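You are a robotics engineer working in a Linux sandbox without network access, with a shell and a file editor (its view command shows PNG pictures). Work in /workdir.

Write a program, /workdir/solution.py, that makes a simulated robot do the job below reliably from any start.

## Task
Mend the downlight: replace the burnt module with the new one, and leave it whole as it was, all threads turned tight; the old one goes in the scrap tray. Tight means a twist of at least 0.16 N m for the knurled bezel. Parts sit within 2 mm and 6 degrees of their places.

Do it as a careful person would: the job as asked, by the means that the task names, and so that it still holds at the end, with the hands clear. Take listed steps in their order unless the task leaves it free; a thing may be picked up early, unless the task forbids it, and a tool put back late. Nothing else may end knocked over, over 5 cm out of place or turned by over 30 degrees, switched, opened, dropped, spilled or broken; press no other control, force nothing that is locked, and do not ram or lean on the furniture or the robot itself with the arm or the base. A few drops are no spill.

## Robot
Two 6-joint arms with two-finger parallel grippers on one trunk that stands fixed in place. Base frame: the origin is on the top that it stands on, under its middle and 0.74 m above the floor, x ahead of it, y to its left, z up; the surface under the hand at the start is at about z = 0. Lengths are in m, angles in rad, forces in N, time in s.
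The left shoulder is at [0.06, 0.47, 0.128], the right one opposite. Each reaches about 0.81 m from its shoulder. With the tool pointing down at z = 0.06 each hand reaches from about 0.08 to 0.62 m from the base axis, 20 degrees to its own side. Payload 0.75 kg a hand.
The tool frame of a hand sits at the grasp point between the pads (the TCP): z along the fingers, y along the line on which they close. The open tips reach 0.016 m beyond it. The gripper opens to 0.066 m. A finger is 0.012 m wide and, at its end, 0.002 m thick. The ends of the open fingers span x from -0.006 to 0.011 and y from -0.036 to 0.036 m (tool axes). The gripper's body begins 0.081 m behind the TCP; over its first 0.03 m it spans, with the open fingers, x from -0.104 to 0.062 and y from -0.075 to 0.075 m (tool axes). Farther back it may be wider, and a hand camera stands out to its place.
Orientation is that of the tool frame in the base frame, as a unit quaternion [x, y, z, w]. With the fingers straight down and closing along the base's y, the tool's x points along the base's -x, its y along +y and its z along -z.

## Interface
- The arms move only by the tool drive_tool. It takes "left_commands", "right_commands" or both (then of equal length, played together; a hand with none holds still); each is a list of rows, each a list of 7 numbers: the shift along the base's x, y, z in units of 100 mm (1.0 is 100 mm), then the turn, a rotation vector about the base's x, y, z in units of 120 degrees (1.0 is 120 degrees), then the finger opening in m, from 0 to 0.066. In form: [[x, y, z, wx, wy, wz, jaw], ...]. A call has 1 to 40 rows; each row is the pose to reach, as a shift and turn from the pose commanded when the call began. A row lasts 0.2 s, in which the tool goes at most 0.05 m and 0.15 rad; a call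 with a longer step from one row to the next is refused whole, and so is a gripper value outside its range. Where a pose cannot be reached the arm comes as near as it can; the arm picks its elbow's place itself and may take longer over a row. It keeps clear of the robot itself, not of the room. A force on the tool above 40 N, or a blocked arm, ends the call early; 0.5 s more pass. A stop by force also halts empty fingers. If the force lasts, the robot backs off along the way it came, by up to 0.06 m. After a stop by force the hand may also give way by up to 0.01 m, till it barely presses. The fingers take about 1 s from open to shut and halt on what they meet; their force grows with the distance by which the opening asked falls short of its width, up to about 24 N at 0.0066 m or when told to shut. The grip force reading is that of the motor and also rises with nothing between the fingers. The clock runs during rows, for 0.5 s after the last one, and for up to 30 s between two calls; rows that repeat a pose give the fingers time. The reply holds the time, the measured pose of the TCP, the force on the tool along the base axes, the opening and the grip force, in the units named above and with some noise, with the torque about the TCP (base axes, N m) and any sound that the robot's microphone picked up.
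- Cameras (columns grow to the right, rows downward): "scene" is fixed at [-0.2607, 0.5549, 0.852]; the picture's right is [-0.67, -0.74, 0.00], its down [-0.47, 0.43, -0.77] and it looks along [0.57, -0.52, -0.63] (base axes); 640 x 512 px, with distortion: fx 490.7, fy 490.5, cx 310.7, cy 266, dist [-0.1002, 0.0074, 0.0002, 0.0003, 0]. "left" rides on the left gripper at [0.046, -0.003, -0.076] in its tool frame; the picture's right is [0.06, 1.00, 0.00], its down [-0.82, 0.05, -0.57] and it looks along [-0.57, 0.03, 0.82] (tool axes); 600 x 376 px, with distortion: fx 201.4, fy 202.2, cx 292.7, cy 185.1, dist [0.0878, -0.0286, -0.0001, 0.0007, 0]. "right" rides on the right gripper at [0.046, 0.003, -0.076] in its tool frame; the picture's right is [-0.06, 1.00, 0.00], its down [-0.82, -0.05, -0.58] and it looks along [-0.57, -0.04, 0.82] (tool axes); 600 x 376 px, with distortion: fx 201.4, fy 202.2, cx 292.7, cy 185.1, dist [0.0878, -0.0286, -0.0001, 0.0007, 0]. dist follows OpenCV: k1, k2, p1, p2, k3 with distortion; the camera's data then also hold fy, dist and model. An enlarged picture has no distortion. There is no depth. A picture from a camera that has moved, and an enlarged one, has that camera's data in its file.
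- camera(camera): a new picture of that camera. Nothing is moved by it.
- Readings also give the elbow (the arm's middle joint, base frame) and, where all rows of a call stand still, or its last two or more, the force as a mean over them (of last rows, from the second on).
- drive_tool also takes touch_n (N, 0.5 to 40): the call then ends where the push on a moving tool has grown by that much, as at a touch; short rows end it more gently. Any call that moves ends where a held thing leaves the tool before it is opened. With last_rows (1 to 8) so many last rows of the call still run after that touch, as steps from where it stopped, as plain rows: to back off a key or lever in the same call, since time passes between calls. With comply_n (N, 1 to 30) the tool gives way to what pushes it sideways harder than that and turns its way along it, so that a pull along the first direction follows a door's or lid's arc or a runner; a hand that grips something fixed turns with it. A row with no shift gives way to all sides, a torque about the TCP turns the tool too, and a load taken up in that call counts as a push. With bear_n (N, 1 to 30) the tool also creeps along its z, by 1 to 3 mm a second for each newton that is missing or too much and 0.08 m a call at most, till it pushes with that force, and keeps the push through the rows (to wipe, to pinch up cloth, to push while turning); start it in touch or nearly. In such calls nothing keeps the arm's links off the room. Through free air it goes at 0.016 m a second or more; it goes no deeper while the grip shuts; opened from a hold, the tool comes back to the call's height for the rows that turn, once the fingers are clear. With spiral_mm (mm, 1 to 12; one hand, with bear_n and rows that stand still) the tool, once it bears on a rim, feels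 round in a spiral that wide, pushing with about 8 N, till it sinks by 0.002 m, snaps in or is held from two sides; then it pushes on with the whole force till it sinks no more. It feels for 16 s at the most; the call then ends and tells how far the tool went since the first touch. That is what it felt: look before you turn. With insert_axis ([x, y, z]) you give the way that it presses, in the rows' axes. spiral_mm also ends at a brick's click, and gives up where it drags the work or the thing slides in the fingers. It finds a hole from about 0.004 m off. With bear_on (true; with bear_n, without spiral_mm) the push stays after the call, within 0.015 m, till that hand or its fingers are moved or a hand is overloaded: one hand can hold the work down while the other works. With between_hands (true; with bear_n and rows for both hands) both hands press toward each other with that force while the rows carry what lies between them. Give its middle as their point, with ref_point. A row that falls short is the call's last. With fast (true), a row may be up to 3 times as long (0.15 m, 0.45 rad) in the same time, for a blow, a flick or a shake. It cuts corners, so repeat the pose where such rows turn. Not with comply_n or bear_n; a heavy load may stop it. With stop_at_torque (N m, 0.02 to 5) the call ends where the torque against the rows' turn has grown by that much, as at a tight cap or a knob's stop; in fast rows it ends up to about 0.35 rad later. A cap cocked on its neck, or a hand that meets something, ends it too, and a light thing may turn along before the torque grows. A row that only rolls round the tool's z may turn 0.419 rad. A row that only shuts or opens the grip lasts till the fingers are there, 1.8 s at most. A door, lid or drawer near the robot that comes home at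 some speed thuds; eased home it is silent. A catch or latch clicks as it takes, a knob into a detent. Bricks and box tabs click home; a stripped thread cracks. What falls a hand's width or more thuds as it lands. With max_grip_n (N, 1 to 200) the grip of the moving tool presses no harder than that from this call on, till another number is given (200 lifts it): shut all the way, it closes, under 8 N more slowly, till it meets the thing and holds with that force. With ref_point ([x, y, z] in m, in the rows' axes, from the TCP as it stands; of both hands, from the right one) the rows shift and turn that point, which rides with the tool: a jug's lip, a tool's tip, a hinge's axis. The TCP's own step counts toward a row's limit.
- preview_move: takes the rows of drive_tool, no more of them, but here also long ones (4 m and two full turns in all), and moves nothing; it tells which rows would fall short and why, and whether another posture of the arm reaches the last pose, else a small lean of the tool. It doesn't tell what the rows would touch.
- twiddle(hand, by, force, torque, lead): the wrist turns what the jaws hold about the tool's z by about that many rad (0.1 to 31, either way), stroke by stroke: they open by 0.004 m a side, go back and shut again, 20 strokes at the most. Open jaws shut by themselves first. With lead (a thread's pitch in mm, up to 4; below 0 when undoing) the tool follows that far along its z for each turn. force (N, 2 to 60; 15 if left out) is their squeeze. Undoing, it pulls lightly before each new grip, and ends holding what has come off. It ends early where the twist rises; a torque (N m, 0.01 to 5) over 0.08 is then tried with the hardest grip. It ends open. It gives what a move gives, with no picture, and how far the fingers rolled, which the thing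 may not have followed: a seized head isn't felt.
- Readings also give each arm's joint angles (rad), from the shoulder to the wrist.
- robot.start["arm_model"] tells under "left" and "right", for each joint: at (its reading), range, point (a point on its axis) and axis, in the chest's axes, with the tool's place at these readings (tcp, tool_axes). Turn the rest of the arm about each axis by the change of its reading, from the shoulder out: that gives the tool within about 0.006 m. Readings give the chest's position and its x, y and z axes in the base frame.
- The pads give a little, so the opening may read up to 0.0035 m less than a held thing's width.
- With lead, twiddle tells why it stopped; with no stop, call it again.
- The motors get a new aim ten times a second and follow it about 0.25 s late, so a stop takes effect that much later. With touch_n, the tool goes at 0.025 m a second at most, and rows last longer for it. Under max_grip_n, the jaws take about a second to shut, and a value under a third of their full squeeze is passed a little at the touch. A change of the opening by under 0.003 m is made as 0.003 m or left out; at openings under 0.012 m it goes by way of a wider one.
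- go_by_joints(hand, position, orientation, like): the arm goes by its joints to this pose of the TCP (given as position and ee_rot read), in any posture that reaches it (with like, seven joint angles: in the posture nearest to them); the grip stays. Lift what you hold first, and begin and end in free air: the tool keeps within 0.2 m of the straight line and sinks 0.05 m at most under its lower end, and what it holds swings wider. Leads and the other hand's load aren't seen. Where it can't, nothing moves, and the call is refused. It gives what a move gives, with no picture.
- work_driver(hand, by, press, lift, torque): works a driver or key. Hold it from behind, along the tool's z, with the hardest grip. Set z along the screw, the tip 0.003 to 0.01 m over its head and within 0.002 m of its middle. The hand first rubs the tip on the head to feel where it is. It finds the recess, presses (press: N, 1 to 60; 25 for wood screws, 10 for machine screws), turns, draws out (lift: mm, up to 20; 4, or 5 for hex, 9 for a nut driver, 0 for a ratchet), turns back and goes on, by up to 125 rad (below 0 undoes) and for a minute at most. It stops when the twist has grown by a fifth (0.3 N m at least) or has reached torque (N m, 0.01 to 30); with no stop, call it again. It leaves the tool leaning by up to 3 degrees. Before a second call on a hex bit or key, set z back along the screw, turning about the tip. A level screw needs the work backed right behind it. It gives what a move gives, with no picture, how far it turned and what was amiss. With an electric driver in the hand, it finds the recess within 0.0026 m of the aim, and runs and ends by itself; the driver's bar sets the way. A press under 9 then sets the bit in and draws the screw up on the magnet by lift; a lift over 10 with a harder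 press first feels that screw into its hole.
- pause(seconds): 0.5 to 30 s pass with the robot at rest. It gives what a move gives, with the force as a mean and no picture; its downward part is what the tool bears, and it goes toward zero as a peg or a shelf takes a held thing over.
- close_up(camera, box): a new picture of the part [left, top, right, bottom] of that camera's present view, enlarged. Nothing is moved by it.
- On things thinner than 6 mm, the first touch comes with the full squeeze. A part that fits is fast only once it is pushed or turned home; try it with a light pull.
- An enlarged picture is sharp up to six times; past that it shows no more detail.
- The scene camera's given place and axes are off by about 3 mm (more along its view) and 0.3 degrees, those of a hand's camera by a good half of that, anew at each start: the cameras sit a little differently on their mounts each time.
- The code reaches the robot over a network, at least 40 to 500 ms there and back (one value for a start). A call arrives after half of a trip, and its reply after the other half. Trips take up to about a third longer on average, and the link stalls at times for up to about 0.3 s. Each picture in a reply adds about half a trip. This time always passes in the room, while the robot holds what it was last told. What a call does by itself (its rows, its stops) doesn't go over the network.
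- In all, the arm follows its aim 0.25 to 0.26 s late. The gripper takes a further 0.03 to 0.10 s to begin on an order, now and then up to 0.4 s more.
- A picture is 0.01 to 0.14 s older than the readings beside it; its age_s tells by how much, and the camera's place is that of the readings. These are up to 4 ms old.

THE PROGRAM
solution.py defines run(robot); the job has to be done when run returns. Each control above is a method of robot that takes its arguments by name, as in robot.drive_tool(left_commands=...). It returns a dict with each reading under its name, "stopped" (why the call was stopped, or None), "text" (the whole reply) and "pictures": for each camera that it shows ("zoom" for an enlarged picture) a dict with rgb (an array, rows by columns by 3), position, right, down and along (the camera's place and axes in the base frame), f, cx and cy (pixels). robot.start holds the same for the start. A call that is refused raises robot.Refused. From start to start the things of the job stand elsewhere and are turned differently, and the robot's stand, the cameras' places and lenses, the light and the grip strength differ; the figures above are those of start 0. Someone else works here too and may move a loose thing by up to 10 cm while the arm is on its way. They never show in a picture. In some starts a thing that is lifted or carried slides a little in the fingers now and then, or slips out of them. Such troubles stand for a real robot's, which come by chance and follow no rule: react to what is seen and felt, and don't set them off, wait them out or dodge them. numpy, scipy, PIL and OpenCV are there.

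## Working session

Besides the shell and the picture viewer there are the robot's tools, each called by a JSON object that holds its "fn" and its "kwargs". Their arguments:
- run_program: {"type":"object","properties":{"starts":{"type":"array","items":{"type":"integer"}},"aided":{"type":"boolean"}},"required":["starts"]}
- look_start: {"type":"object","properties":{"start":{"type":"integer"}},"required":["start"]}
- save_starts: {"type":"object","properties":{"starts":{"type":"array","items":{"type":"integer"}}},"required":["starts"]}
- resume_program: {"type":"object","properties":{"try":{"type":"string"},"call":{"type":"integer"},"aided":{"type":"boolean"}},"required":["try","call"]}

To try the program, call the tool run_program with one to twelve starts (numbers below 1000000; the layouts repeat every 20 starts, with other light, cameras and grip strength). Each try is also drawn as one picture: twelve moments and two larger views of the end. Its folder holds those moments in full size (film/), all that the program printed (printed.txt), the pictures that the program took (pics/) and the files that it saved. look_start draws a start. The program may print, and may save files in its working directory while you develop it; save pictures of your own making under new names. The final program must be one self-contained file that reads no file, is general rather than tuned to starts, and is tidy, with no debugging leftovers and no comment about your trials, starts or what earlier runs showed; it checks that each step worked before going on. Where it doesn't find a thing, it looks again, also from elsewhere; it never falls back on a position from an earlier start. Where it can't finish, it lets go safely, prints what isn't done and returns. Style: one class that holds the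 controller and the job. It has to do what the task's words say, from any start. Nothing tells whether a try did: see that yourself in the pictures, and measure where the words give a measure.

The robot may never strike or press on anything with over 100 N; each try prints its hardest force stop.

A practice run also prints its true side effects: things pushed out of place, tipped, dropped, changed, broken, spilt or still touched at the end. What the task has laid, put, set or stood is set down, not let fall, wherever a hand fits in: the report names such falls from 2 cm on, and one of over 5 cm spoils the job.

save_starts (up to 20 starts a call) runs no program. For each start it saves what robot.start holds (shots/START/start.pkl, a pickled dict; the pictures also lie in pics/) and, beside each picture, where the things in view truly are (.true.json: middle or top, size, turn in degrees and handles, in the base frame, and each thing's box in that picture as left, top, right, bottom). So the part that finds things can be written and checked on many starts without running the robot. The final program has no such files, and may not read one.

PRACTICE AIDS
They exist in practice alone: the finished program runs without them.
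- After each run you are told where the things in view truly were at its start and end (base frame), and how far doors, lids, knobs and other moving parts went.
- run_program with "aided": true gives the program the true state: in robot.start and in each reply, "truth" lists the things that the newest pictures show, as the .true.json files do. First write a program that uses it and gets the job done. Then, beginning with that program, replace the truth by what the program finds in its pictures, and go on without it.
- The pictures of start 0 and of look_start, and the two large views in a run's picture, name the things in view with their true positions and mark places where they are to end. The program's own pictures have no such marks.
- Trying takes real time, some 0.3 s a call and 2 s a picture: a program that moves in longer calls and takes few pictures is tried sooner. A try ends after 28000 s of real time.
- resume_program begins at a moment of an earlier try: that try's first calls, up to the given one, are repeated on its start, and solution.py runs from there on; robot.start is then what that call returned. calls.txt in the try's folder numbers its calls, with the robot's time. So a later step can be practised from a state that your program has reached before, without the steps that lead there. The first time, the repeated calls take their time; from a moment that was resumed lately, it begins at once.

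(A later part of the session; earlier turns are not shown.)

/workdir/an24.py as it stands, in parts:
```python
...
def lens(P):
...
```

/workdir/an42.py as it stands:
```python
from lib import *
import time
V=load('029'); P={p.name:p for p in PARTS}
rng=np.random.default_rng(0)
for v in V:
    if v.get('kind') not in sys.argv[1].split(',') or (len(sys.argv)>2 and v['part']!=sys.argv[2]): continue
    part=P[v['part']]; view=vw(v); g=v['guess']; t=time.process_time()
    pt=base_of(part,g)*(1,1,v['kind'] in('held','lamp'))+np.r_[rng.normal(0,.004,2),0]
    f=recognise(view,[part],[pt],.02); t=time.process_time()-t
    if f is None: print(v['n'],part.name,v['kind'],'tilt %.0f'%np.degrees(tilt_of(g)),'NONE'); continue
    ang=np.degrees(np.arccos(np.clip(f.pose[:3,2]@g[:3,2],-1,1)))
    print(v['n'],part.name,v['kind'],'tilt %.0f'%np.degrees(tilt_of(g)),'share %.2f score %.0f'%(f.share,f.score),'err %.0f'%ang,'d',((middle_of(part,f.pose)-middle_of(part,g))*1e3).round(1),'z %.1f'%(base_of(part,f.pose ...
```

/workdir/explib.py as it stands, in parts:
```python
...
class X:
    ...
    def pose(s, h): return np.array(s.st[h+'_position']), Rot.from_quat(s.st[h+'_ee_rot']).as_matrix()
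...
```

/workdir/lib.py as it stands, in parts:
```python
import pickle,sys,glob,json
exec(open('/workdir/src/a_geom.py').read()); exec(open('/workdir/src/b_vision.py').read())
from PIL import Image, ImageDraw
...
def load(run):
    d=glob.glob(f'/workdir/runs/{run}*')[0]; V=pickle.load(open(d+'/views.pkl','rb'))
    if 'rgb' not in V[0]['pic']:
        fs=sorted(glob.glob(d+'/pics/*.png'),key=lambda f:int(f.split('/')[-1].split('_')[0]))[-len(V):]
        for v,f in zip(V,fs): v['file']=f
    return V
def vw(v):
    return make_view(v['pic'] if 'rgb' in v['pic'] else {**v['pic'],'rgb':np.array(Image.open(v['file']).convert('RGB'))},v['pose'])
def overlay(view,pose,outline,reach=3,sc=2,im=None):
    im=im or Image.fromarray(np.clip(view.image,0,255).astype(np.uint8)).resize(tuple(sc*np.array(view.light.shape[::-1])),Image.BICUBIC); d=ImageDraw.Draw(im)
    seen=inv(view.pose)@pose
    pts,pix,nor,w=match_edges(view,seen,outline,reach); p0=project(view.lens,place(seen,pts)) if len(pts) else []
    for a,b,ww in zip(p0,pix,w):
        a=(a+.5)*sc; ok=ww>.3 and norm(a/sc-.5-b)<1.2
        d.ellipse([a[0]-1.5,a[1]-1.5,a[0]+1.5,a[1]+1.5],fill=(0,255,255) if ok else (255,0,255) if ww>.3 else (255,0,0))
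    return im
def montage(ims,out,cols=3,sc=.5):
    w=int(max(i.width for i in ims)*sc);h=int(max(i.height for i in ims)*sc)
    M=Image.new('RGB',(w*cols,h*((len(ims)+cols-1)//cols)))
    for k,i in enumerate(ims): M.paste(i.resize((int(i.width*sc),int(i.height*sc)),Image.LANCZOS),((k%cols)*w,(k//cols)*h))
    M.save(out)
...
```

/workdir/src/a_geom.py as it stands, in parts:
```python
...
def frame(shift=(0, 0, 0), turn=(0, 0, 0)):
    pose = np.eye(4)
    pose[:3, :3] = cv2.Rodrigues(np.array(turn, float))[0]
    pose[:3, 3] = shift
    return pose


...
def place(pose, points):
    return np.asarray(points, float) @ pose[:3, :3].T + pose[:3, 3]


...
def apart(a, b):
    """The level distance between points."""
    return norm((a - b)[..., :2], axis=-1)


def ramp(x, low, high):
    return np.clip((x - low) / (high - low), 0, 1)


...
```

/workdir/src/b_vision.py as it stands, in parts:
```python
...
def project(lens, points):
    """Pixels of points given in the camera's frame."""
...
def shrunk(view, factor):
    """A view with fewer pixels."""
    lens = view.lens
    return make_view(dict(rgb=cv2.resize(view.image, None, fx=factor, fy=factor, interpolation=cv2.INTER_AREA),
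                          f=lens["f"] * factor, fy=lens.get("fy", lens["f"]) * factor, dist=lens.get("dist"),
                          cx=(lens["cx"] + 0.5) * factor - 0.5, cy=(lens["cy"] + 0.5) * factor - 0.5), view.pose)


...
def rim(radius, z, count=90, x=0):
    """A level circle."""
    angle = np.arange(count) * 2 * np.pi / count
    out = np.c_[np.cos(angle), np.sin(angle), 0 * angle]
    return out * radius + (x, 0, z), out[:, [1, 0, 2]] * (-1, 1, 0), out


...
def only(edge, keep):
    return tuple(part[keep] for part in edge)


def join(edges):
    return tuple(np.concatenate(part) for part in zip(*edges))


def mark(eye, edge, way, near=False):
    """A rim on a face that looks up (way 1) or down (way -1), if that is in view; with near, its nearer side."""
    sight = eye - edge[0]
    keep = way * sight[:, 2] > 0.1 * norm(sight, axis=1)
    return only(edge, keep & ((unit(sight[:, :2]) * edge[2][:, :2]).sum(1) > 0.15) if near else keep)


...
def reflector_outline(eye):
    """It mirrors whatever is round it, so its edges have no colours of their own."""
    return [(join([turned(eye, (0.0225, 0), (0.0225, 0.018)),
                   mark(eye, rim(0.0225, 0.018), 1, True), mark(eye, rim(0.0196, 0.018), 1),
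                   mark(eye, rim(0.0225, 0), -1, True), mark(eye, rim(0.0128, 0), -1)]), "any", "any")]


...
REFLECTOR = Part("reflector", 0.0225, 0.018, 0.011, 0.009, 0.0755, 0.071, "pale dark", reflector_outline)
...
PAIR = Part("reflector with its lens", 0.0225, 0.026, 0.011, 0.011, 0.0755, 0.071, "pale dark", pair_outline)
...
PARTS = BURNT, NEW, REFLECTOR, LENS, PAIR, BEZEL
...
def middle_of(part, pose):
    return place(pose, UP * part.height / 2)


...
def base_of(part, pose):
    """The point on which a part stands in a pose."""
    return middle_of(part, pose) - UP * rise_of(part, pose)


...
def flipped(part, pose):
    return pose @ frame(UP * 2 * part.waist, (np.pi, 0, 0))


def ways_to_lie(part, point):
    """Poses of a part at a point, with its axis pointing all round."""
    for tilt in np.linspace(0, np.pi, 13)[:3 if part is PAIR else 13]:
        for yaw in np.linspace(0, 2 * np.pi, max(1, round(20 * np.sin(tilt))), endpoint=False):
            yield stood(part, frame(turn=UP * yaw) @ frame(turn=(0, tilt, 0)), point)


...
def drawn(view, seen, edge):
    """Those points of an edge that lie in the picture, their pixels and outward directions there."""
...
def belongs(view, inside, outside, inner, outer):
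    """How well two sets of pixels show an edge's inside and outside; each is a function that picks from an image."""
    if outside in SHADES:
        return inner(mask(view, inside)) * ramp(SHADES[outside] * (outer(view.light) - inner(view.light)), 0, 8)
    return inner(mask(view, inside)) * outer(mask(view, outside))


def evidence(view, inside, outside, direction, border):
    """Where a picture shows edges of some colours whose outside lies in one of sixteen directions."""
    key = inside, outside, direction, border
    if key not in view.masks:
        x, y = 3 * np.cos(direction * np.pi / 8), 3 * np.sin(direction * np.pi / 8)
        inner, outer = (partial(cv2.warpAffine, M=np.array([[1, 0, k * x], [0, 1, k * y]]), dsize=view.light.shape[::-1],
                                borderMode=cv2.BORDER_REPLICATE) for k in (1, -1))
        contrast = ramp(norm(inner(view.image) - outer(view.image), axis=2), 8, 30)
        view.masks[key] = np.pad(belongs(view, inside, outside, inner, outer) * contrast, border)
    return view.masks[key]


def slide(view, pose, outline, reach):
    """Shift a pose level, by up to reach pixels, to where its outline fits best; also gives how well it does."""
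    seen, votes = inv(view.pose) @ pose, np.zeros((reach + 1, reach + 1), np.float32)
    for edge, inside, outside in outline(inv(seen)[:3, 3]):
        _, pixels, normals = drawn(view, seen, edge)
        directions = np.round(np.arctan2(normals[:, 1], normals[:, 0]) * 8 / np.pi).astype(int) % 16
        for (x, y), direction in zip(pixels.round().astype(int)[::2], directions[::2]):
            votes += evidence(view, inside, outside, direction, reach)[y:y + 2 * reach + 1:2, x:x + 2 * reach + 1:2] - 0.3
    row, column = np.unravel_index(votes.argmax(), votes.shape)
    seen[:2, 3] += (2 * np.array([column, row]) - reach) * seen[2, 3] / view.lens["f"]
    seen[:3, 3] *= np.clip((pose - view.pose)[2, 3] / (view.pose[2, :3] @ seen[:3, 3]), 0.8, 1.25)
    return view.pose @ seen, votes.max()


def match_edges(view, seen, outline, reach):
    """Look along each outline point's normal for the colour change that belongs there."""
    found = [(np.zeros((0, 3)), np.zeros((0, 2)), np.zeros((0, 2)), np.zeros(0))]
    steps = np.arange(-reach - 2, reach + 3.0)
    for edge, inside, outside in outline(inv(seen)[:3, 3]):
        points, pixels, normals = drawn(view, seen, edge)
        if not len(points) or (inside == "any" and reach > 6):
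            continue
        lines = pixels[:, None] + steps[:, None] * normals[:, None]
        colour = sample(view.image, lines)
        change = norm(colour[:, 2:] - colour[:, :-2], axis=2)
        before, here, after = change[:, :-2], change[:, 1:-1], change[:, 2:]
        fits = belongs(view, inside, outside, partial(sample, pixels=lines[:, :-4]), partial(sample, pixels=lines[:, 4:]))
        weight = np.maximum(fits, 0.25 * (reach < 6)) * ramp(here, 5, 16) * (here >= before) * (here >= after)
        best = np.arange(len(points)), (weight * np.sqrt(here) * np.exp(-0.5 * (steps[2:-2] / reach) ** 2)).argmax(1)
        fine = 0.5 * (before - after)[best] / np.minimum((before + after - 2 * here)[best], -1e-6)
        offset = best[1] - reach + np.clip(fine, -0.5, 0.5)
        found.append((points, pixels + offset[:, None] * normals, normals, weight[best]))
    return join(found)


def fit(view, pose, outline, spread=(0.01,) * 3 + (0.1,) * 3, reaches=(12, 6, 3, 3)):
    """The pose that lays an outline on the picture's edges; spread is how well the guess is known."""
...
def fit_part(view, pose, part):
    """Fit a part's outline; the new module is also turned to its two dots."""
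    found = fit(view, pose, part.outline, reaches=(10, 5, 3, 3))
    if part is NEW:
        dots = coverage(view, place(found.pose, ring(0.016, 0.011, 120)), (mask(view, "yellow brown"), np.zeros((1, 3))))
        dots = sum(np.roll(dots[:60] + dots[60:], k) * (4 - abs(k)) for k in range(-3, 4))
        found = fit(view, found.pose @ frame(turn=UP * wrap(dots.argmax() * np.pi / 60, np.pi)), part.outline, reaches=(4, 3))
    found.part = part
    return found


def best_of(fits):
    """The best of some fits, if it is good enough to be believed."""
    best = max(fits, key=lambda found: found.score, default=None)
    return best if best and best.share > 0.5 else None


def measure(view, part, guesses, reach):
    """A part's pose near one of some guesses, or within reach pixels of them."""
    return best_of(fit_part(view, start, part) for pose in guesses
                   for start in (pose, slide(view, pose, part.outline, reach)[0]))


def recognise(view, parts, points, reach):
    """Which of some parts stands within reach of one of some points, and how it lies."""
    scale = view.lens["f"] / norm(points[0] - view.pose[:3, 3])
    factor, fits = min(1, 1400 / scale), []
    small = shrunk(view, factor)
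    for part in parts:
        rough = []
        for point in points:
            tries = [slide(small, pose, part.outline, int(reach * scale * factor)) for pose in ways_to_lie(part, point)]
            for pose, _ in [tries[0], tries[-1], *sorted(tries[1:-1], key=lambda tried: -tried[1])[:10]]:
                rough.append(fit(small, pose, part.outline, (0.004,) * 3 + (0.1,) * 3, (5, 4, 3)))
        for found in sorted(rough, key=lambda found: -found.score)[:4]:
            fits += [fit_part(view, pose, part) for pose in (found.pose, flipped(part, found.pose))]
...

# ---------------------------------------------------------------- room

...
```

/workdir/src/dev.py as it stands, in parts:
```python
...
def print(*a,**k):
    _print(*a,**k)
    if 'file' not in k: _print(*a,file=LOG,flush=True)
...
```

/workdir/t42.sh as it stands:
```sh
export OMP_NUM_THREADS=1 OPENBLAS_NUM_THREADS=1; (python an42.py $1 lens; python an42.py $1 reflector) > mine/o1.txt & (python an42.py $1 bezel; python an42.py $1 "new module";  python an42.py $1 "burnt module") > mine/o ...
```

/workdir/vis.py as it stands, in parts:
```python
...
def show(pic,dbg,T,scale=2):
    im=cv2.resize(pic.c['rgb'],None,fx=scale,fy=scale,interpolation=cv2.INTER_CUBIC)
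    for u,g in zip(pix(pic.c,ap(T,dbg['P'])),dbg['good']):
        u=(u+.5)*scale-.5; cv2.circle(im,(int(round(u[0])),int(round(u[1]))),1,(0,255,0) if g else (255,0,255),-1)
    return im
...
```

```bash
cd /workdir; cat > an44.py <<'E'
import lib
from lib import *
V=load(sys.argv[1]); P={p.name:p for p in PARTS}; ims=[]
of=lib.fit
for v in V:
    if v['n'] in map(int,sys.argv[2].split(',')):
        part=P[v['part']]; view=vw(v); g=v['guess']; R=[]
        def f2(view,pose,*a,**k):
            f=of(view,pose,*a,**k); R.append((view,pose,f)); return f
        lib.fit=f2; recognise(view,[part],[base_of(part,g)*(1,1,0)],.02); lib.fit=of
        ang=lambda p:np.degrees(np.arccos(np.clip(p[:3,2]@g[:3,2],-1,1)))
        print(v['n'],' '.join('%.0f>%.0f:%.2f/%.0f'%(ang(p),ang(f.pose),f.share,f.score) for _,p,f in R))
        w,p,f=max(R[:12],key=lambda r:r[2].score); im=overlay(w,f.pose,part.outline,sc=5); W,H=im.size; ims.append(im.crop((W//2-250,H//2-250,W//2+250,H//2+250)))
montage(ims,'mine/show.png',4,.6)
E
python an44.py 029 170,176,366,372,373,434,438,440
```

```text
170 91>90:0.14/-81 89>88:0.12/-60 16>13:0.43/6 164>164:0.31/-17 18>15:0.40/-0 166>173:0.47/25 35>32:0.30/-20 156>160:0.26/-26 30>28:0.27/-26 30>28:0.26/-28 12>12:0.37/-4 19>22:0.30/-36 173>173:0.27/-48 7>4:0.28/-13 13>11:0.33/-13 167>168:0.20/-70 15>14:0.24/-31 165>167:0.19/-74 12>9:0.27/-17 168>173:0.14/-36
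176 91>90:0.17/-68 89>89:0.20/-42 164>165:0.38/-4 16>12:0.39/-2 18>16:0.42/4 166>171:0.42/9 18>13:0.30/-37 29>25:0.27/-25 33>30:0.25/-30 156>154:0.29/-21 148>149:0.27/-26 35>32:0.31/-19 171>173:0.28/-43 9>4:0.34/-6 16>16:0.30/-19 164>165:0.19/-74 12>12:0.34/-12 168>163:0.23/-60 165>168:0.29/-21 15>10:0.26/-50
366 91>90:0.20/-47 89>91:0.27/-29 36>34:0.27/-30 149>150:0.32/-19 138>136:0.22/-42 51>54:0.22/-44 59>59:0.23/-41 36>36:0.26/-33 48>51:0.29/-27 138>137:0.24/-39 16>13:0.35/-11 120>121:0.33/-16 13>12:0.31/-21 167>169:0.29/-26 121>121:0.30/-24 59>59:0.22/-43 150>149:0.26/-34 30>29:0.19/-50 51>52:0.28/-29 129>130:0.17/-55
372 91>91:0.23/-30 89>89:0.38/-5 149>151:0.34/-15 31>30:0.31/-21 149>152:0.30/-23 48>49:0.36/-10 30>33:0.32/-19 18>20:0.36/-9 138>140:0.32/-19 49>50:0.36/-11 51>49:0.35/-13 36>33:0.40/-1 33>32:0.28/-29 147>147:0.20/-49 89>89:0.31/-19 91>91:0.19/-44 20>19:0.29/-27 160>161:0.21/-45 49>47:0.30/-24 131>133:0.19/-49
373 91>96:0.30/-24 89>93:0.21/-46 53>49:0.44/9 134>133:0.23/-18 46>45:0.38/-5 148>145:0.31/-21 60>52:0.46/14 35>39:0.48/19 45>42:0.45/11 123>120:0.40/1 37>33:0.34/-14 68>64:0.39/-3 39>40:0.37/-7 141>139:0.32/-18 52>48:0.44/9 128>132:0.36/-10 42>42:0.43/6 138>138:0.35/-12 49>47:0.39/-2 131>132:0.29/-26
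434 89>88:0.19/-49 91>90:0.31/-20 145>146:0.24/-38 132>130:0.29/-27 42>44:0.25/-36 143>143:0.28/-28 43>43:0.22/-44 55>55:0.24/-37 16>13:0.39/-3 60>58:0.36/-10 130>131:0.22/-42 31>29:0.30/-24 13>12:0.31/-14 167>169:0.31/-7 58>59:0.26/-34 122>122:0.16/-57 90>90:0.21/-43 90>93:0.11/-68 29>29:0.27/-32 151>152:0.19/-50
438 89>84:0.36/-9 91>89:0.38/-5 174>175:0.41/2 96>97:0.34/-15 6>2:0.69/69 162>161:0.37/-4 95>95:0.29/-27 113>110:0.33/-16 75>76:0.28/-28 168>169:0.33/-17 164>165:0.31/-20 99>103:0.37/-6 2>3:0.69/69 178>178:0.48/18 175>174:0.36/-9 5>4:0.47/17 161>162:0.21/-20 19>18:0.20/-21 89>89:0.30/-24 91>91:0.18/-51
440 89>91:0.33/-15 91>91:0.33/-13 31>28:0.31/-21 16>13:0.39/-3 30>28:0.33/-18 133>133:0.40/-1 149>149:0.32/-20 151>149:0.37/-7 145>148:0.38/-6 131>132:0.36/-10 163>162:0.33/-16 130>131:0.35/-11 133>133:0.28/-29 47>47:0.18/-52 13>12:0.29/-28 167>168:0.33/-18 148>149:0.28/-29 32>32:0.23/-40 149>149:0.26/-34 31>31:0.24/-40
```

View /workdir/mine/show.png

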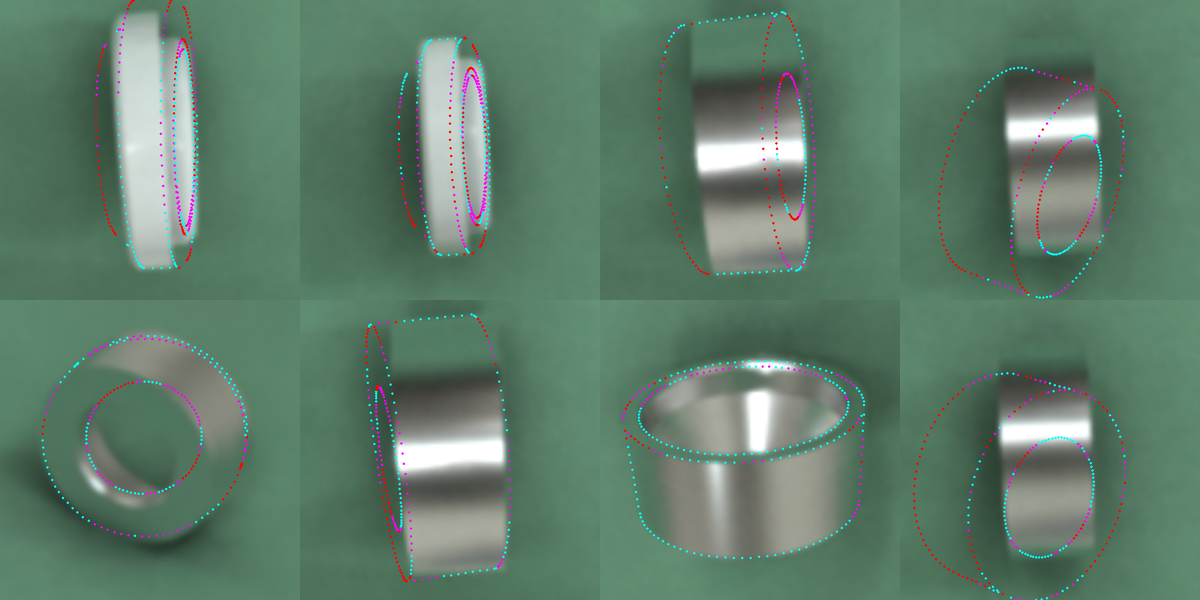

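```bash
cd /workdir; python - <<'E'
p='src/b_vision.py'; s=open(p).read()
a=s.index('def evidence('); b=s.index('def match_edges(')
s=s[:a]+'''def evidence(view, inside, outside, direction, border):
    """Where a picture shows edges of some colours whose outside lies in one of sixteen directions."""
    key = inside, outside, direction, border
    if key not in view.masks:
        angles = direction * np.pi / 8 + np.arange(4) * np.pi / 2
        inner, left, outer, right = (
            partial(cv2.warpAffine, M=np.c_[np.eye(2), 2.5 * np.array([np.cos(angle), np.sin(angle)])],
                    dsize=view.light.shape[::-1], borderMode=cv2.BORDER_REPLICATE) for angle in angles)
        across, along = (norm(a(view.image) - b(view.image), axis=2) for a, b in ((inner, outer), (left, right)))
        shown = (0.3 + 0.7 * belongs(view, inside, outside, inner, outer)) * ramp(across - 1.5 * along, 3, 20)
        view.masks[key] = np.pad(shown, border)
    return view.masks[key]


def slide(view, pose, outline, reach):
    """Shift a pose level, by up to reach pixels, to where its outline fits best; also gives how well it does."""
    seen, votes, count = inv(view.pose) @ pose, np.zeros((2 * reach + 1,) * 2, np.float32), 10
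    for edge, inside, outside in outline(inv(seen)[:3, 3]):
        _, pixels, normals = only(drawn(view, seen, edge), slice(None, None, 2))
        directions = np.round(np.arctan2(normals[:, 1], normals[:, 0]) * 8 / np.pi).astype(int) % 16
        for (x, y), direction in zip(pixels.round().astype(int), directions):
            votes += evidence(view, inside, outside, direction, reach)[y:y + len(votes), x:x + len(votes)]
        count += len(pixels)
    row, column = np.unravel_index(cv2.GaussianBlur(votes, (0, 0), 1).argmax(), votes.shape)
    seen[:2, 3] += (np.array([column, row]) - reach) * seen[2, 3] / view.lens["f"]
    seen[:3, 3] *= np.clip((pose - view.pose)[2, 3] / (view.pose[2, :3] @ seen[:3, 3]), 0.8, 1.25)
    return view.pose @ seen, votes.max() / count


'''+s[b:]
s=s.replace("reaches=(10, 5, 3, 3))","reaches=(10, 6, 4, 3))")
s=s.replace("round(20 * np.sin(tilt))","round(24 * np.sin(tilt))")
s=s.replace("way * sight[:, 2] > 0.1 * norm","way * sight[:, 2] > (0.1 if near else 0.2) * norm")
open(p,'w').write(s)
E
bash t42.sh bench,scene,lean
```

```text
170 lens bench tilt 91 share 0.60 score 28 err 5 d [-0.8 0.8 1. ] z -1.4 t 1.1 
366 reflector bench tilt 91 share 0.83 score 58 err 180 d [-0.4 0.1 1.5] z -1.4 t 0.4 <<<<
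368 reflector bench tilt 91 NONE
370 reflector bench tilt 91 share 0.68 score 67 err 0 d [-0.4 1. 1.7] z -1.3 t 0.4 
372 reflector bench tilt 91 NONE
373 reflector scene tilt 91 share 0.67 score 65 err 1 d [0.7 2.2 5.2] z 2.3 t 0.5 
401 reflector bench tilt 179 share 0.67 score 63 err 1 d [ 1.1 -1.1 -0.1] z -1.1 t 0.5 
411 reflector lean tilt 179 share 0.65 score 58 err 1 d [ 1.7 -0.8 -0.4] z -1.6 t 0.4 
436 reflector bench tilt 89 share 0.66 score 51 err 0 d [ 0.6 0.8 -0.3] z -2.0 t 0.3 
438 reflector bench tilt 89 share 0.69 score 69 err 3 d [ 0.4 -1.1 -1.1] z -2.9 t 0.3 
440 reflector bench tilt 89 share 0.67 score 37 err 179 d [3.4 0.4 1.6] z -0.1 t 0.4 <<<<
441 reflector scene tilt 89 share 0.68 score 68 err 1 d [2.1 0.3 2.8] z 1.2 t 0.5 
444 reflector lean tilt 89 share 0.67 score 64 err 3 d [ 0.1 -1.1 -1.2] z -3.0 t 0.4 
137 lens bench tilt 0 share 0.98 score 178 err 1 d [-0.7 -0.4 -1.4] z -1.2 t 0.8 
139 lens bench tilt 0 share 0.84 score 132 err 0 d [-0.3 -0.5 -1.4] z -1.1 t 1.2 
```

```bash
cd /workdir; cat > an45.py <<'E'
from lib import *
V=load('029')
for v in V:
    if v['n'] in (401,403,405,407,411,376,370,444,333,335,337,339):
        view=vw(v); g=v['guess']; part=REFLECTOR
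        f=recognise(view,[part],[base_of(part,g)*(1,1,0)],.02)
        if not f: continue
        seen=inv(view.pose)@f.pose; top=inv(seen)[2,3]>0.009; rs=np.arange(10.5,14,.25)+(7.5 if top else 0); out=[]
        for r in rs:
            pts,pix,nor,w=match_edges(view,seen,lambda e:[(rim(r/1e3,.018*top),'any','any')],3)
            miss=((project(view.lens,place(seen,pts))-pix)*nor).sum(1); out.append(((abs(miss)<.8)*ramp(w,0,.5)).mean())
        print(v['n'],rs[0],np.round(out,1))
E
python an45.py
```

```text
333 18.0 [0.2 0.4 0.3 0.2 0.2 0.  0.8 0.7 0.  0.  0.  0.  0.  0. ]
335 18.0 [0.1 0.3 0.5 0.4 0.2 0.  0.8 0.7 0.  0.  0.  0.  0.  0. ]
337 18.0 [0.3 0.4 0.3 0.3 0.3 0.1 0.8 0.7 0.  0.  0.  0.  0.  0. ]
339 18.0 [0.1 0.1 0.8 0.9 0.2 0.  0.9 1.  0.  0.  0.  0.  0.  0.1]
370 10.5 [0.2 0.1 0.1 0.2 0.1 0.1 0.1 0.1 0.1 0.3 0.4 0.8 0.6 0.2]
376 10.5 [0.1 0.1 0.1 0.1 0.1 0.1 0.  0.  0.1 0.3 0.4 0.8 0.8 0.4]
401 10.5 [0.1 0.2 0.1 0.  0.1 0.3 0.5 0.1 0.2 0.2 0.1 0.9 0.9 0. ]
403 10.5 [0.  0.  0.1 0.2 0.1 0.2 0.4 0.2 0.3 0.3 0.  0.5 0.8 0. ]
405 10.5 [0.2 0.2 0.  0.  0.1 0.3 0.4 0.2 0.2 0.3 0.1 0.7 0.8 0. ]
407 10.5 [0.  0.  0.  0.  0.  0.  0.5 0.8 0.6 0.2 0.  0.3 0.6 0.3]
411 10.5 [0.1 0.1 0.2 0.1 0.1 0.2 0.4 0.2 0.2 0.2 0.  0.7 0.9 0. ]
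444 18.0 [0.3 0.3 0.3 0.2 0.3 0.7 0.7 0.5 0.2 0.1 0.  0.  0.  0.1]
```

```bash
cd /workdir; sed -i 's/rim(0.0128, 0)/rim(0.0134, 0)/' src/b_vision.py; cat > an46.py <<'E'
from lib import *
P={p.name:p for p in PARTS}; P['lens with its reflector']=PAIR
R={}
for run in sys.argv[2:]:
  for v in load(run):
    if v.get('found') is None: continue
    part=P[v['part']]; view=vw(v); g=v['guess']; o=v['found']
    onl=apart(o[:3,3],v['jig'][:3,3])<.01; where='lamp' if onl and o[2,3]<part.seat+.003 else 'bench' if o[2,3]<.005 and v['pose'][2,3]>.13 else 'hand'
    if sys.argv[1]=='m': f=measure(view,part,[g],40)
    elif where=='hand': continue
    else: f=recognise(view,PARTS,[g[:3,3]],.02)
    if f is None or f.part is not part: print(run,v['n'],part.name,where,f and (f.part.name,f.share,f.score)); continue
    d=(f.pose-o)[:3,3]*1e3; a=np.degrees(norm(f.pose[:3,2]-o[:3,2]))
    if norm(d)>1 or a>1.5 or f.share<.65: print(run,v['n'],part.name,where,'share %.2f'%f.share,d,'%.1f'%a)
    R.setdefault((part.name,where),[]).append([f.share,*d,a])
for k,r in sorted(R.items()): r=np.array(r); print(k,len(r),'mean',r.mean(0),'sd',r.std(0),'min share %.2f'%r[:,0].min())
E
export OMP_NUM_THREADS=1 OPENBLAS_NUM_THREADS=1; python an46.py m $(cd runs; ls -d 027*) > mine/o1.txt & python an46.py m $(cd runs; ls -d 028*) > mine/o2.txt; wait; cat mine/o1.txt mine/o2.txt
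```

```text
027_start30 105 reflector with its lens lamp share 0.94 [ 0.47 -0.6  -1.16] 0.2
027_start30 207 reflector with its lens hand None
027_start30 227 reflector with its lens lamp None
027_start30 230 reflector with its lens lamp None
027_start30 305 reflector with its lens lamp None
027_start30 320 reflector with its lens hand share 0.56 [ 0.14 -0.13 -0.12] 0.1
027_start30 335 reflector with its lens lamp None
027_start30 338 reflector with its lens lamp None
027_start31 115 reflector with its lens lamp share 0.94 [ 0.44 -0.65 -1.21] 0.2
027_start33 122 reflector with its lens lamp share 0.91 [ 0.25 -0.56 -0.96] 0.4
027_start34 225 reflector with its lens hand share 0.86 [ 0.45 -0.76 -0.89] 0.2
027_start35 166 new module bench None
027_start37 64 bezel lamp share 0.64 [-0.11  0.19  0.23] 0.1
027_start37 199 new module bench None
027_start37 325 bezel lamp share 0.62 [-0.11  0.19  0.24] 0.1
027_start38 105 reflector with its lens lamp share 0.93 [ 0.41  0.57 -1.09] 0.2
027_start38 230 reflector with its lens hand share 0.54 [ 0.59  0.68 -0.57] 0.6
027_start39 131 reflector with its lens hand None
027_start39 174 burnt module bench None
027_start40 251 reflector with its lens hand None
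027_start40 270 reflector with its lens lamp share 0.88 [ 0.86  0.78 -1.76] 0.3
027_start40 273 reflector with its lens lamp share 0.88 [ 1.18  1.19 -2.49] 0.3
027_start40 283 reflector with its lens hand share 0.81 [ 0.86  0.81 -1.14] 0.2
027_start40 298 reflector with its lens lamp share 0.88 [ 0.41  0.47 -1.02] 0.3
027_start40 301 reflector with its lens lamp share 0.88 [ 1.21  1.19 -2.56] 0.3
027_start40 312 reflector with its lens hand None
027_start40 327 reflector with its lens lamp share 0.90 [ 0.75  0.69 -1.54] 0.2
027_start40 330 reflector with its lens lamp share 0.89 [ 0.75  0.73 -1.6 ] 0.2
027_start40 341 reflector with its lens hand share 0.74 [ 1.18  1.17 -1.38] 0.2
027_start40 358 reflector with its lens lamp share 0.88 [ 1.18  1.07 -2.43] 0.3
027_start40 361 reflector with its lens lamp share 0.88 [ 0.79  0.75 -1.65] 0.2
027_start40 389 reflector with its lens lamp share 0.90 [ 1.03  1.01 -2.24] 0.3
027_start40 392 reflector with its lens lamp share 0.89 [ 1.05  0.96 -2.21] 0.3
027_start40 403 reflector with its lens hand share 0.80 [ 0.9   0.78 -1.13] 0.3
027_start40 421 reflector with its lens lamp share 0.87 [ 1.14  1.04 -2.31] 0.3
027_start41 188 burnt module hand share 0.62 [ 0.01 -0.   -0.03] 0.0
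027_start41 248 reflector with its lens hand share 0.62 [ 0.23  0.21 -0.2 ] 0.2
('bezel', 'bench') 10 mean [ 0.95 -0.09  0.03  0.19  0.04] sd [0.02 0.02 0.08 0.02 0.02] min share 0.91
('bezel', 'hand') 36 mean [ 0.83 -0.11  0.07  0.14  0.07] sd [0.02 0.03 0.15 0.01 0.02] min share 0.78
('bezel', 'lamp') 110 mean [ 0.75 -0.12  0.06  0.21  0.09] sd [0.06 0.02 0.15 0.04 0.02] min share 0.62
('burnt module', 'bench') 4 mean [ 0.86 -0.    0.    0.01  0.01] sd [0.01 0.   0.   0.   0.01] min share 0.85
('burnt module', 'hand') 46 mean [ 0.76 -0.    0.    0.01  0.02] sd [0.04 0.01 0.01 0.01 0.02] min share 0.62
('burnt module', 'lamp') 12 mean [ 0.88 -0.    0.    0.02  0.02] sd [0.04 0.   0.   0.01 0.01] min share 0.82
('new module', 'bench') 24 mean [0.87 0.01 0.   0.   0.02] sd [0.03 0.01 0.01 0.02 0.01] min share 0.81
('new module', 'hand') 35 mean [ 0.85  0.02 -0.   -0.02  0.06] sd [0.05 0.02 0.04 0.02 0.05] min share 0.76
('new module', 'lamp') 12 mean [0.81 0.   0.   0.   0.03] sd [0.03 0.01 0.01 0.01 0.01] min share 0.77
('reflector with its lens', 'bench') 12 mean [ 0.93 -0.01 -0.02 -0.12  0.07] sd [0.02 0.02 0.06 0.09 0.03] min share 0.91
('reflector with its lens', 'hand') 43 mean [ 0.81  0.17  0.   -0.25  0.11] sd [0.1  0.26 0.36 0.35 0.11] min share 0.54
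('reflector with its lens', 'lamp') 35 mean [ 0.9   0.35  0.24 -0.78  0.16] sd [0.05 0.44 0.5  0.91 0.11] min share 0.81
028_start42 123 reflector with its lens hand None
028_start44 215 reflector with its lens hand None
028_start44 219 reflector with its lens hand None
028_start45 94 bezel hand None
028_start45 167 burnt module bench None
028_start45 237 reflector with its lens hand None
028_start46 185 reflector with its lens hand None
028_start46 224 burnt module bench None
028_start46 354 reflector with its lens hand None
028_start47 123 reflector with its lens hand None
028_start47 231 reflector with its lens hand None
028_start47 235 reflector with its lens hand None
028_start48 158 burnt module bench None
028_start48 236 reflector with its lens hand None
028_start49 136 reflector with its lens hand None
028_start49 139 reflector with its lens hand None
028_start49 262 reflector with its lens hand None
('bezel', 'bench') 10 mean [ 0.95 -0.08 -0.02  0.18  0.04] sd [0.03 0.02 0.08 0.03 0.03] min share 0.89
('bezel', 'hand') 29 mean [ 0.83 -0.11 -0.05  0.14  0.07] sd [0.02 0.03 0.15 0.01 0.03] min share 0.78
('bezel', 'lamp') 103 mean [ 0.78 -0.12 -0.06  0.22  0.09] sd [0.04 0.02 0.15 0.04 0.01] min share 0.68
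('burnt module', 'bench') 9 mean [ 0.84 -0.    0.    0.02  0.03] sd [0.05 0.01 0.01 0.01 0.02] min share 0.77
('burnt module', 'hand') 54 mean [ 0.78 -0.    0.    0.01  0.02] sd [0.04 0.01 0.01 0.01 0.01] min share 0.68
('burnt module', 'lamp') 11 mean [ 0.91 -0.   -0.    0.02  0.02] sd [0.04 0.   0.   0.01 0.01] min share 0.81
('new module', 'bench') 20 mean [ 0.87  0.   -0.    0.01  0.02] sd [0.02 0.   0.01 0.02 0.02] min share 0.84
('new module', 'hand') 36 mean [ 0.86  0.01  0.02 -0.02  0.04] sd [0.04 0.01 0.03 0.02 0.02] min share 0.79
('new module', 'lamp') 11 mean [ 0.82  0.01  0.01 -0.    0.04] sd [0.03 0.01 0.01 0.02 0.02] min share 0.77
('reflector with its lens', 'bench') 11 mean [ 0.93 -0.03  0.02 -0.07  0.14] sd [0.03 0.03 0.06 0.05 0.08] min share 0.87
('reflector with its lens', 'hand') 21 mean [ 0.84  0.01  0.01 -0.02  0.07] sd [0.06 0.04 0.06 0.03 0.04] min share 0.70
('reflector with its lens', 'lamp') 22 mean [ 0.92 -0.01 -0.03  0.    0.08] sd [0.04 0.03 0.08 0.06 0.11] min share 0.84
```

```bash
cd /workdir; cat > an47.py <<'E'
from lib import *
P={p.name:p for p in PARTS}; P['lens with its reflector']=PAIR; ims=[]
for a in sys.argv[1:]:
  run,n=a.split(':')
  for v in load(run):
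    if v['n']==int(n):
        part=P[v['part']]; view=vw(v); f=fit(view,v['found'],part.outline,reaches=(3,3)); g=fit_part(view,v['guess'],part); h=fit_part(view,slide(view,v['guess'],part.outline,40)[0],part)
        print(a,'%.2f %.2f %.2f'%(f.share,g.share,h.share),(v['found']-v['guess'])[:3,3]*1e3,(g.pose-v['found'])[:3,3]*1e3,(h.pose-v['found'])[:3,3]*1e3)
        im=overlay(view,h.pose,part.outline); w,h=im.size; ims.append(im.crop((w//2-376,0,w//2+376,752)))
montage(ims,'mine/show.png',4,.5)
E
python an47.py 028_start42:123 028_start44:215 028_start45:94 028_start45:237 028_start47:231 028_start45:167 027_start35:166 028_start49:136
```

```text
028_start42:123 0.81 0.38 0.43 [ 1.33 -1.08 -0.51] [ 0.2  -0.29 -0.05] [-0.09  1.91 -1.34]
028_start44:215 0.88 0.44 0.45 [-0.36  0.14  0.04] [ 1.25  0.81 -1.06] [ 1.28  0.78 -1.06]
028_start45:94 0.87 0.31 0.43 [-0.45 -1.71 -5.09] [ 0.02 -0.04  4.21] [ 0.28 -4.7   2.88]
028_start45:237 0.88 0.44 0.45 [-0.49 -0.38  0.17] [ 1.24  0.99 -1.1 ] [ 1.35  1.08 -1.17]
028_start47:231 0.89 0.41 0.41 [ 0.5   0.59 -0.57] [ 0.63  0.18 -0.59] [ 0.24 -0.25 -0.24]
028_start45:167 0.82 0.05 0.31 [13.62  5.55 -4.31] [-12.41  -5.72   2.6 ] [ 1.39 -3.01 -5.1 ]
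027_start35:166 0.90 0.04 0.14 [14.63 -6.61 -0.92] [-14.01   8.34  -1.72] [-2.17  7.66  0.02]
028_start49:136 0.77 0.21 0.46 [ 2.5   0.26 -5.5 ] [-1.1   3.21  3.21] [-0.42  0.22 -0.09]
```

View /workdir/mine/show.png

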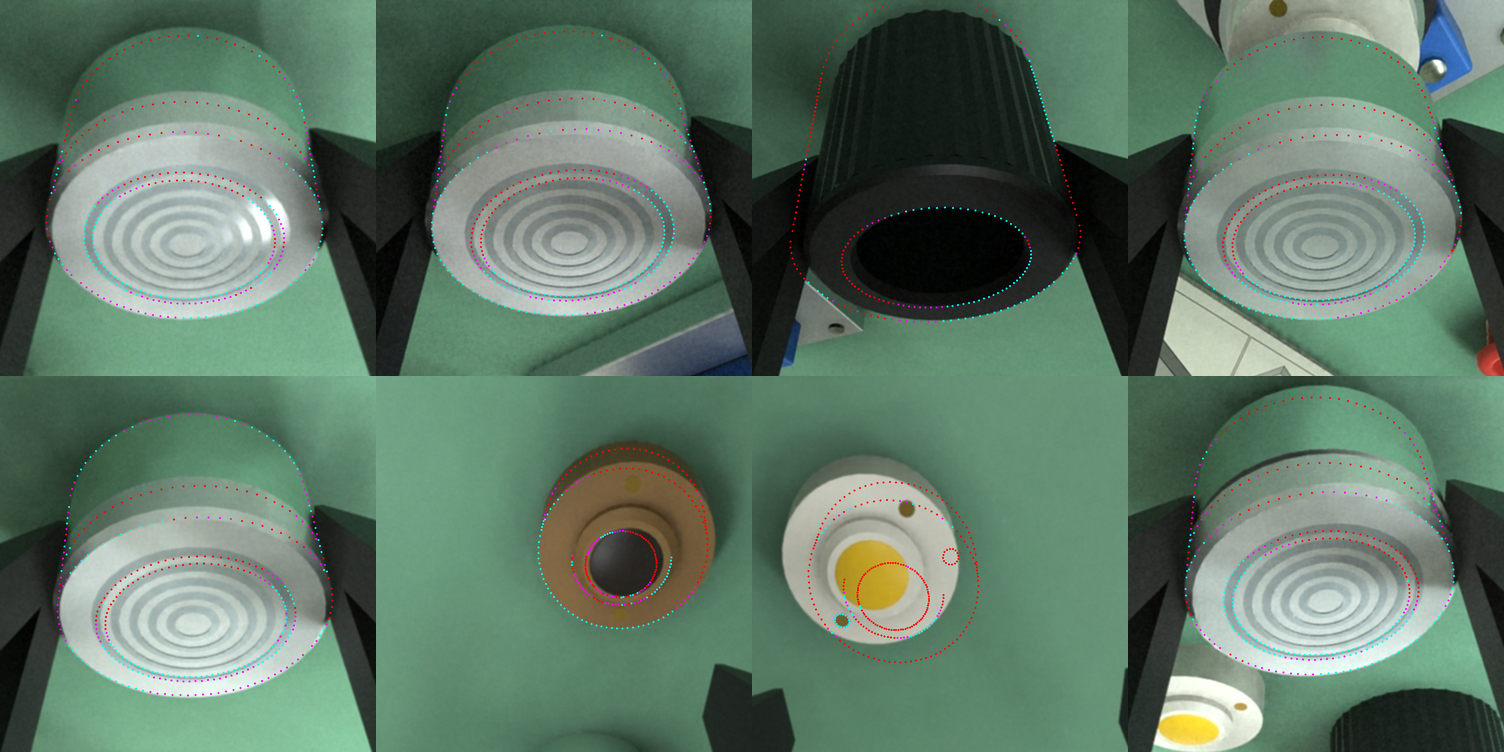

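```bash
cd /workdir; python - <<'E'
p='src/b_vision.py'; s=open(p).read()
a=s.index('def best_of('); b=s.index('# ---------------------------------------------------------------- room')
s=s[:a]+'''def best_of(fits):
    """The best of some fits, if it is good enough to be believed."""
    best = max(fits, key=lambda found: found.score)
    return best if best.share > 0.5 else None


def measure(view, part, guesses, reach):
    """Fits of a part's outline, from coarse to fine, to a place within reach of some guessed poses."""
    scale = view.lens["f"] / norm((guesses[0] - view.pose)[:3, 3])
    factor = min(1, 1400 / scale)
    small = shrunk(view, factor)
    slid = sorted((slide(small, pose, part.outline, int(reach * scale * factor)) for pose in guesses), key=lambda x: -x[1])
    rough = [fit(small, pose, part.outline, (0.005,) * 3 + (0.1,) * 3, (5, 4, 3)) for pose, _ in slid[:12]]
    return [fit_part(view, found.pose, part) for found in sorted(rough, key=lambda found: -found.score)[:4]]


def recognise(view, parts, point, reach):
    """Which of some parts stands within reach of a point, and how it lies."""
    fits = [found for part in parts for found in measure(view, part, list(ways_to_lie(part, point)), reach)]
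    return best_of(fits + [fit_part(view, flipped(found.part, found.pose), found.part)
                           for found in fits if found.share > 0.4 and found.part is not PAIR])


'''+s[b:]
open(p,'w').write(s)
E
sed -i 's/\[pt\],.02)/pt,.02)/' an42.py; sed -i 's/\[g\[:3,3\]\],.02/g[:3,3],.025/' an46.py
python - <<'E'
s=open('/workdir/an46.py').read()
s=s.replace("f=measure(view,part,[g],40)","m=middle_of(part,g); f=best_of(measure(view,part,[frame(m,view.pose[:3,0]*p)@frame(-m)@g for p in (0,.15,-.15)],.02 if where=='bench' else .012))")
open('/workdir/an46.py','w').write(s)
E
export OMP_NUM_THREADS=1 OPENBLAS_NUM_THREADS=1; time (python an46.py m $(cd runs; ls -d 027* | grep -v t40) > mine/o1.txt & python an46.py m $(cd runs; ls -d 028*) > mine/o2.txt; wait); cat mine/o1.txt mine/o2.txt | grep -v "^("; grep "^(" mine/o2.txt
```

```text
027_start30 105 reflector with its lens lamp share 0.94 [ 0.47 -0.59 -1.16] 0.2
027_start30 207 reflector with its lens hand None
027_start31 115 reflector with its lens lamp share 0.94 [ 0.45 -0.65 -1.22] 0.2
027_start33 122 reflector with its lens lamp share 0.91 [ 0.25 -0.55 -0.95] 0.4
027_start34 225 reflector with its lens hand share 0.86 [ 0.45 -0.76 -0.89] 0.2
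027_start37 64 bezel lamp share 0.64 [-0.11  0.19  0.23] 0.1
027_start37 325 bezel lamp share 0.63 [-0.11  0.19  0.23] 0.1
027_start38 105 reflector with its lens lamp share 0.93 [ 0.41  0.57 -1.09] 0.1
027_start38 230 reflector with its lens hand share 0.54 [ 0.63  0.72 -0.6 ] 0.7
027_start39 251 reflector with its lens hand None
027_start41 188 burnt module hand share 0.62 [ 0.01 -0.   -0.02] 0.0
027_start41 248 reflector with its lens hand share 0.57 [ 0.42  0.41 -0.37] 0.4
028_start42 230 reflector with its lens hand None
028_start44 118 reflector with its lens hand None
028_start46 354 reflector with its lens hand share 0.75 [-0.63 -1.56  1.09] 1.1
028_start47 235 reflector with its lens hand None
028_start48 236 reflector with its lens hand None
028_start49 136 reflector with its lens hand None
028_start49 139 reflector with its lens hand None
028_start49 258 reflector with its lens hand None
('bezel', 'bench') 10 mean [ 0.95 -0.08 -0.02  0.18  0.04] sd [0.03 0.02 0.08 0.03 0.03] min share 0.89
('bezel', 'hand') 30 mean [ 0.84 -0.11 -0.05  0.14  0.07] sd [0.02 0.03 0.15 0.01 0.03] min share 0.78
('bezel', 'lamp') 103 mean [ 0.78 -0.12 -0.07  0.22  0.09] sd [0.04 0.02 0.15 0.04 0.01] min share 0.68
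('burnt module', 'bench') 12 mean [ 0.85 -0.    0.    0.02  0.02] sd [0.05 0.01 0.01 0.01 0.02] min share 0.78
('burnt module', 'hand') 54 mean [ 0.78 -0.01  0.    0.01  0.02] sd [0.04 0.01 0.01 0.01 0.01] min share 0.67
('burnt module', 'lamp') 11 mean [ 0.91 -0.   -0.    0.02  0.02] sd [0.04 0.   0.   0.01 0.01] min share 0.81
('new module', 'bench') 20 mean [ 0.87  0.   -0.    0.01  0.02] sd [0.02 0.   0.01 0.01 0.02] min share 0.84
('new module', 'hand') 36 mean [ 0.86  0.01  0.02 -0.02  0.04] sd [0.04 0.01 0.03 0.02 0.02] min share 0.79
('new module', 'lamp') 11 mean [ 0.82  0.01  0.01 -0.    0.04] sd [0.03 0.01 0.01 0.02 0.02] min share 0.77
('reflector with its lens', 'bench') 11 mean [ 0.93 -0.03  0.02 -0.07  0.14] sd [0.03 0.03 0.06 0.05 0.08] min share 0.87
('reflector with its lens', 'hand') 27 mean [ 0.84 -0.02 -0.06  0.03  0.1 ] sd [0.06 0.12 0.3  0.21 0.19] min share 0.71
('reflector with its lens', 'lamp') 22 mean [ 0.92 -0.01 -0.03  0.01  0.09] sd [0.04 0.03 0.09 0.07 0.11] min share 0.84
real	1m25.484s
user	2m47.452s
sys	0m0.743s
```

```bash
cd /workdir; cat > an48.py <<'E'
import lib
from lib import *
P={p.name:p for p in PARTS}; P['lens with its reflector']=PAIR; ims=[]; of=lib.fit
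for a in sys.argv[1:]:
  run,n=a.split(':')
  for v in load(run):
    if v['n']==int(n):
        part=P[v['part']]; view=vw(v); g=v['guess']; m=middle_of(part,g); o=v['found']; R=[]
        def f2(view,pose,*a,**k):
            f=of(view,pose,*a,**k); R.append((view,pose,f)); return f
        lib.fit=f2; measure(view,part,[frame(m,view.pose[:3,0]*p)@frame(-m)@g for p in (0,.15,-.15)],.012); lib.fit=of
        e=lambda p:'%.1fmm,%.0f'%(norm((p-o)[:3,3])*1e3,np.degrees(norm((p-o)[:3,2])))
        print(a,e(g),'true %.2f'%fit(view,o,part.outline,reaches=(3,3)).share,' | '.join(f'{e(p)}>{e(f.pose)} {f.share:.2f}' for _,p,f in R))
        w,p,f=max(R[:3],key=lambda r:r[2].score); im=overlay(w,f.pose,part.outline,sc=8); W,H=im.size; ims.append(im.crop((W//2-H//2,0,W//2+H//2,H)).resize((500,500)))
montage(ims,'mine/show.png',4,.7)
E
python an48.py 027_start39:251 028_start42:230 028_start44:118 028_start47:235 028_start48:236 028_start49:136 028_start49:258 028_start46:354
```

```text
027_start39:251 1.3mm,0 true 0.85 1.8mm,0>0.5mm,0 0.70 | 1.4mm,9>1.0mm,9 0.55 | 2.3mm,8>0.4mm,0 0.70 | 0.4mm,0>1.3mm,3 0.43 | 0.5mm,0>1.3mm,3 0.43 | 1.0mm,9>0.8mm,9 0.33
028_start42:230 0.4mm,0 true 0.70 0.5mm,0>0.3mm,0 0.71 | 0.5mm,8>0.4mm,8 0.61 | 1.2mm,9>1.5mm,9 0.55 | 0.3mm,0>2.4mm,3 0.45 | 0.4mm,8>3.9mm,3 0.32 | 1.5mm,9>0.4mm,2 0.43
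028_start44:118 1.3mm,0 true 0.81 1.8mm,0>0.6mm,1 0.78 | 3.6mm,9>0.6mm,1 0.78 | 2.0mm,8>0.4mm,8 0.63 | 0.6mm,1>2.0mm,3 0.44 | 0.6mm,1>2.0mm,3 0.43 | 0.4mm,8>2.2mm,4 0.35
028_start47:235 0.8mm,0 true 0.78 0.7mm,0>0.3mm,1 0.65 | 0.6mm,9>0.4mm,9 0.53 | 5.0mm,9>0.3mm,1 0.66 | 0.3mm,1>1.8mm,3 0.41 | 0.3mm,1>1.8mm,3 0.41 | 0.4mm,9>1.4mm,8 0.32
028_start48:236 0.8mm,0 true 0.81 0.4mm,0>0.4mm,0 0.66 | 0.4mm,9>0.5mm,9 0.53 | 3.0mm,8>0.3mm,0 0.66 | 0.3mm,0>1.8mm,3 0.40 | 0.4mm,0>1.8mm,3 0.38 | 0.5mm,9>1.6mm,8 0.39
028_start49:136 6.0mm,5 true 0.77 8.9mm,10>3.9mm,5 0.53 | 8.6mm,5>2.8mm,1 0.67 | 7.7mm,10>3.6mm,12 0.45 | 2.8mm,1>0.5mm,2 0.45 | 3.9mm,5>0.6mm,2 0.44 | 3.6mm,12>2.6mm,3 0.29
028_start49:258 1.9mm,1 true 0.88 0.1mm,1>0.2mm,0 0.76 | 0.7mm,8>0.1mm,8 0.61 | 7.7mm,9>11.0mm,15 0.47 | 0.2mm,0>2.3mm,2 0.45 | 0.1mm,8>3.5mm,4 0.38 | 11.0mm,15>8.7mm,13 0.22
028_start46:354 3.6mm,1 true 0.71 1.5mm,1>2.1mm,1 0.69 | 1.8mm,8>1.0mm,9 0.48 | 2.6mm,9>0.7mm,5 0.59 | 2.1mm,1>0.7mm,3 0.46 | 0.7mm,5>1.6mm,4 0.39 | 1.0mm,9>2.0mm,1 0.75
```

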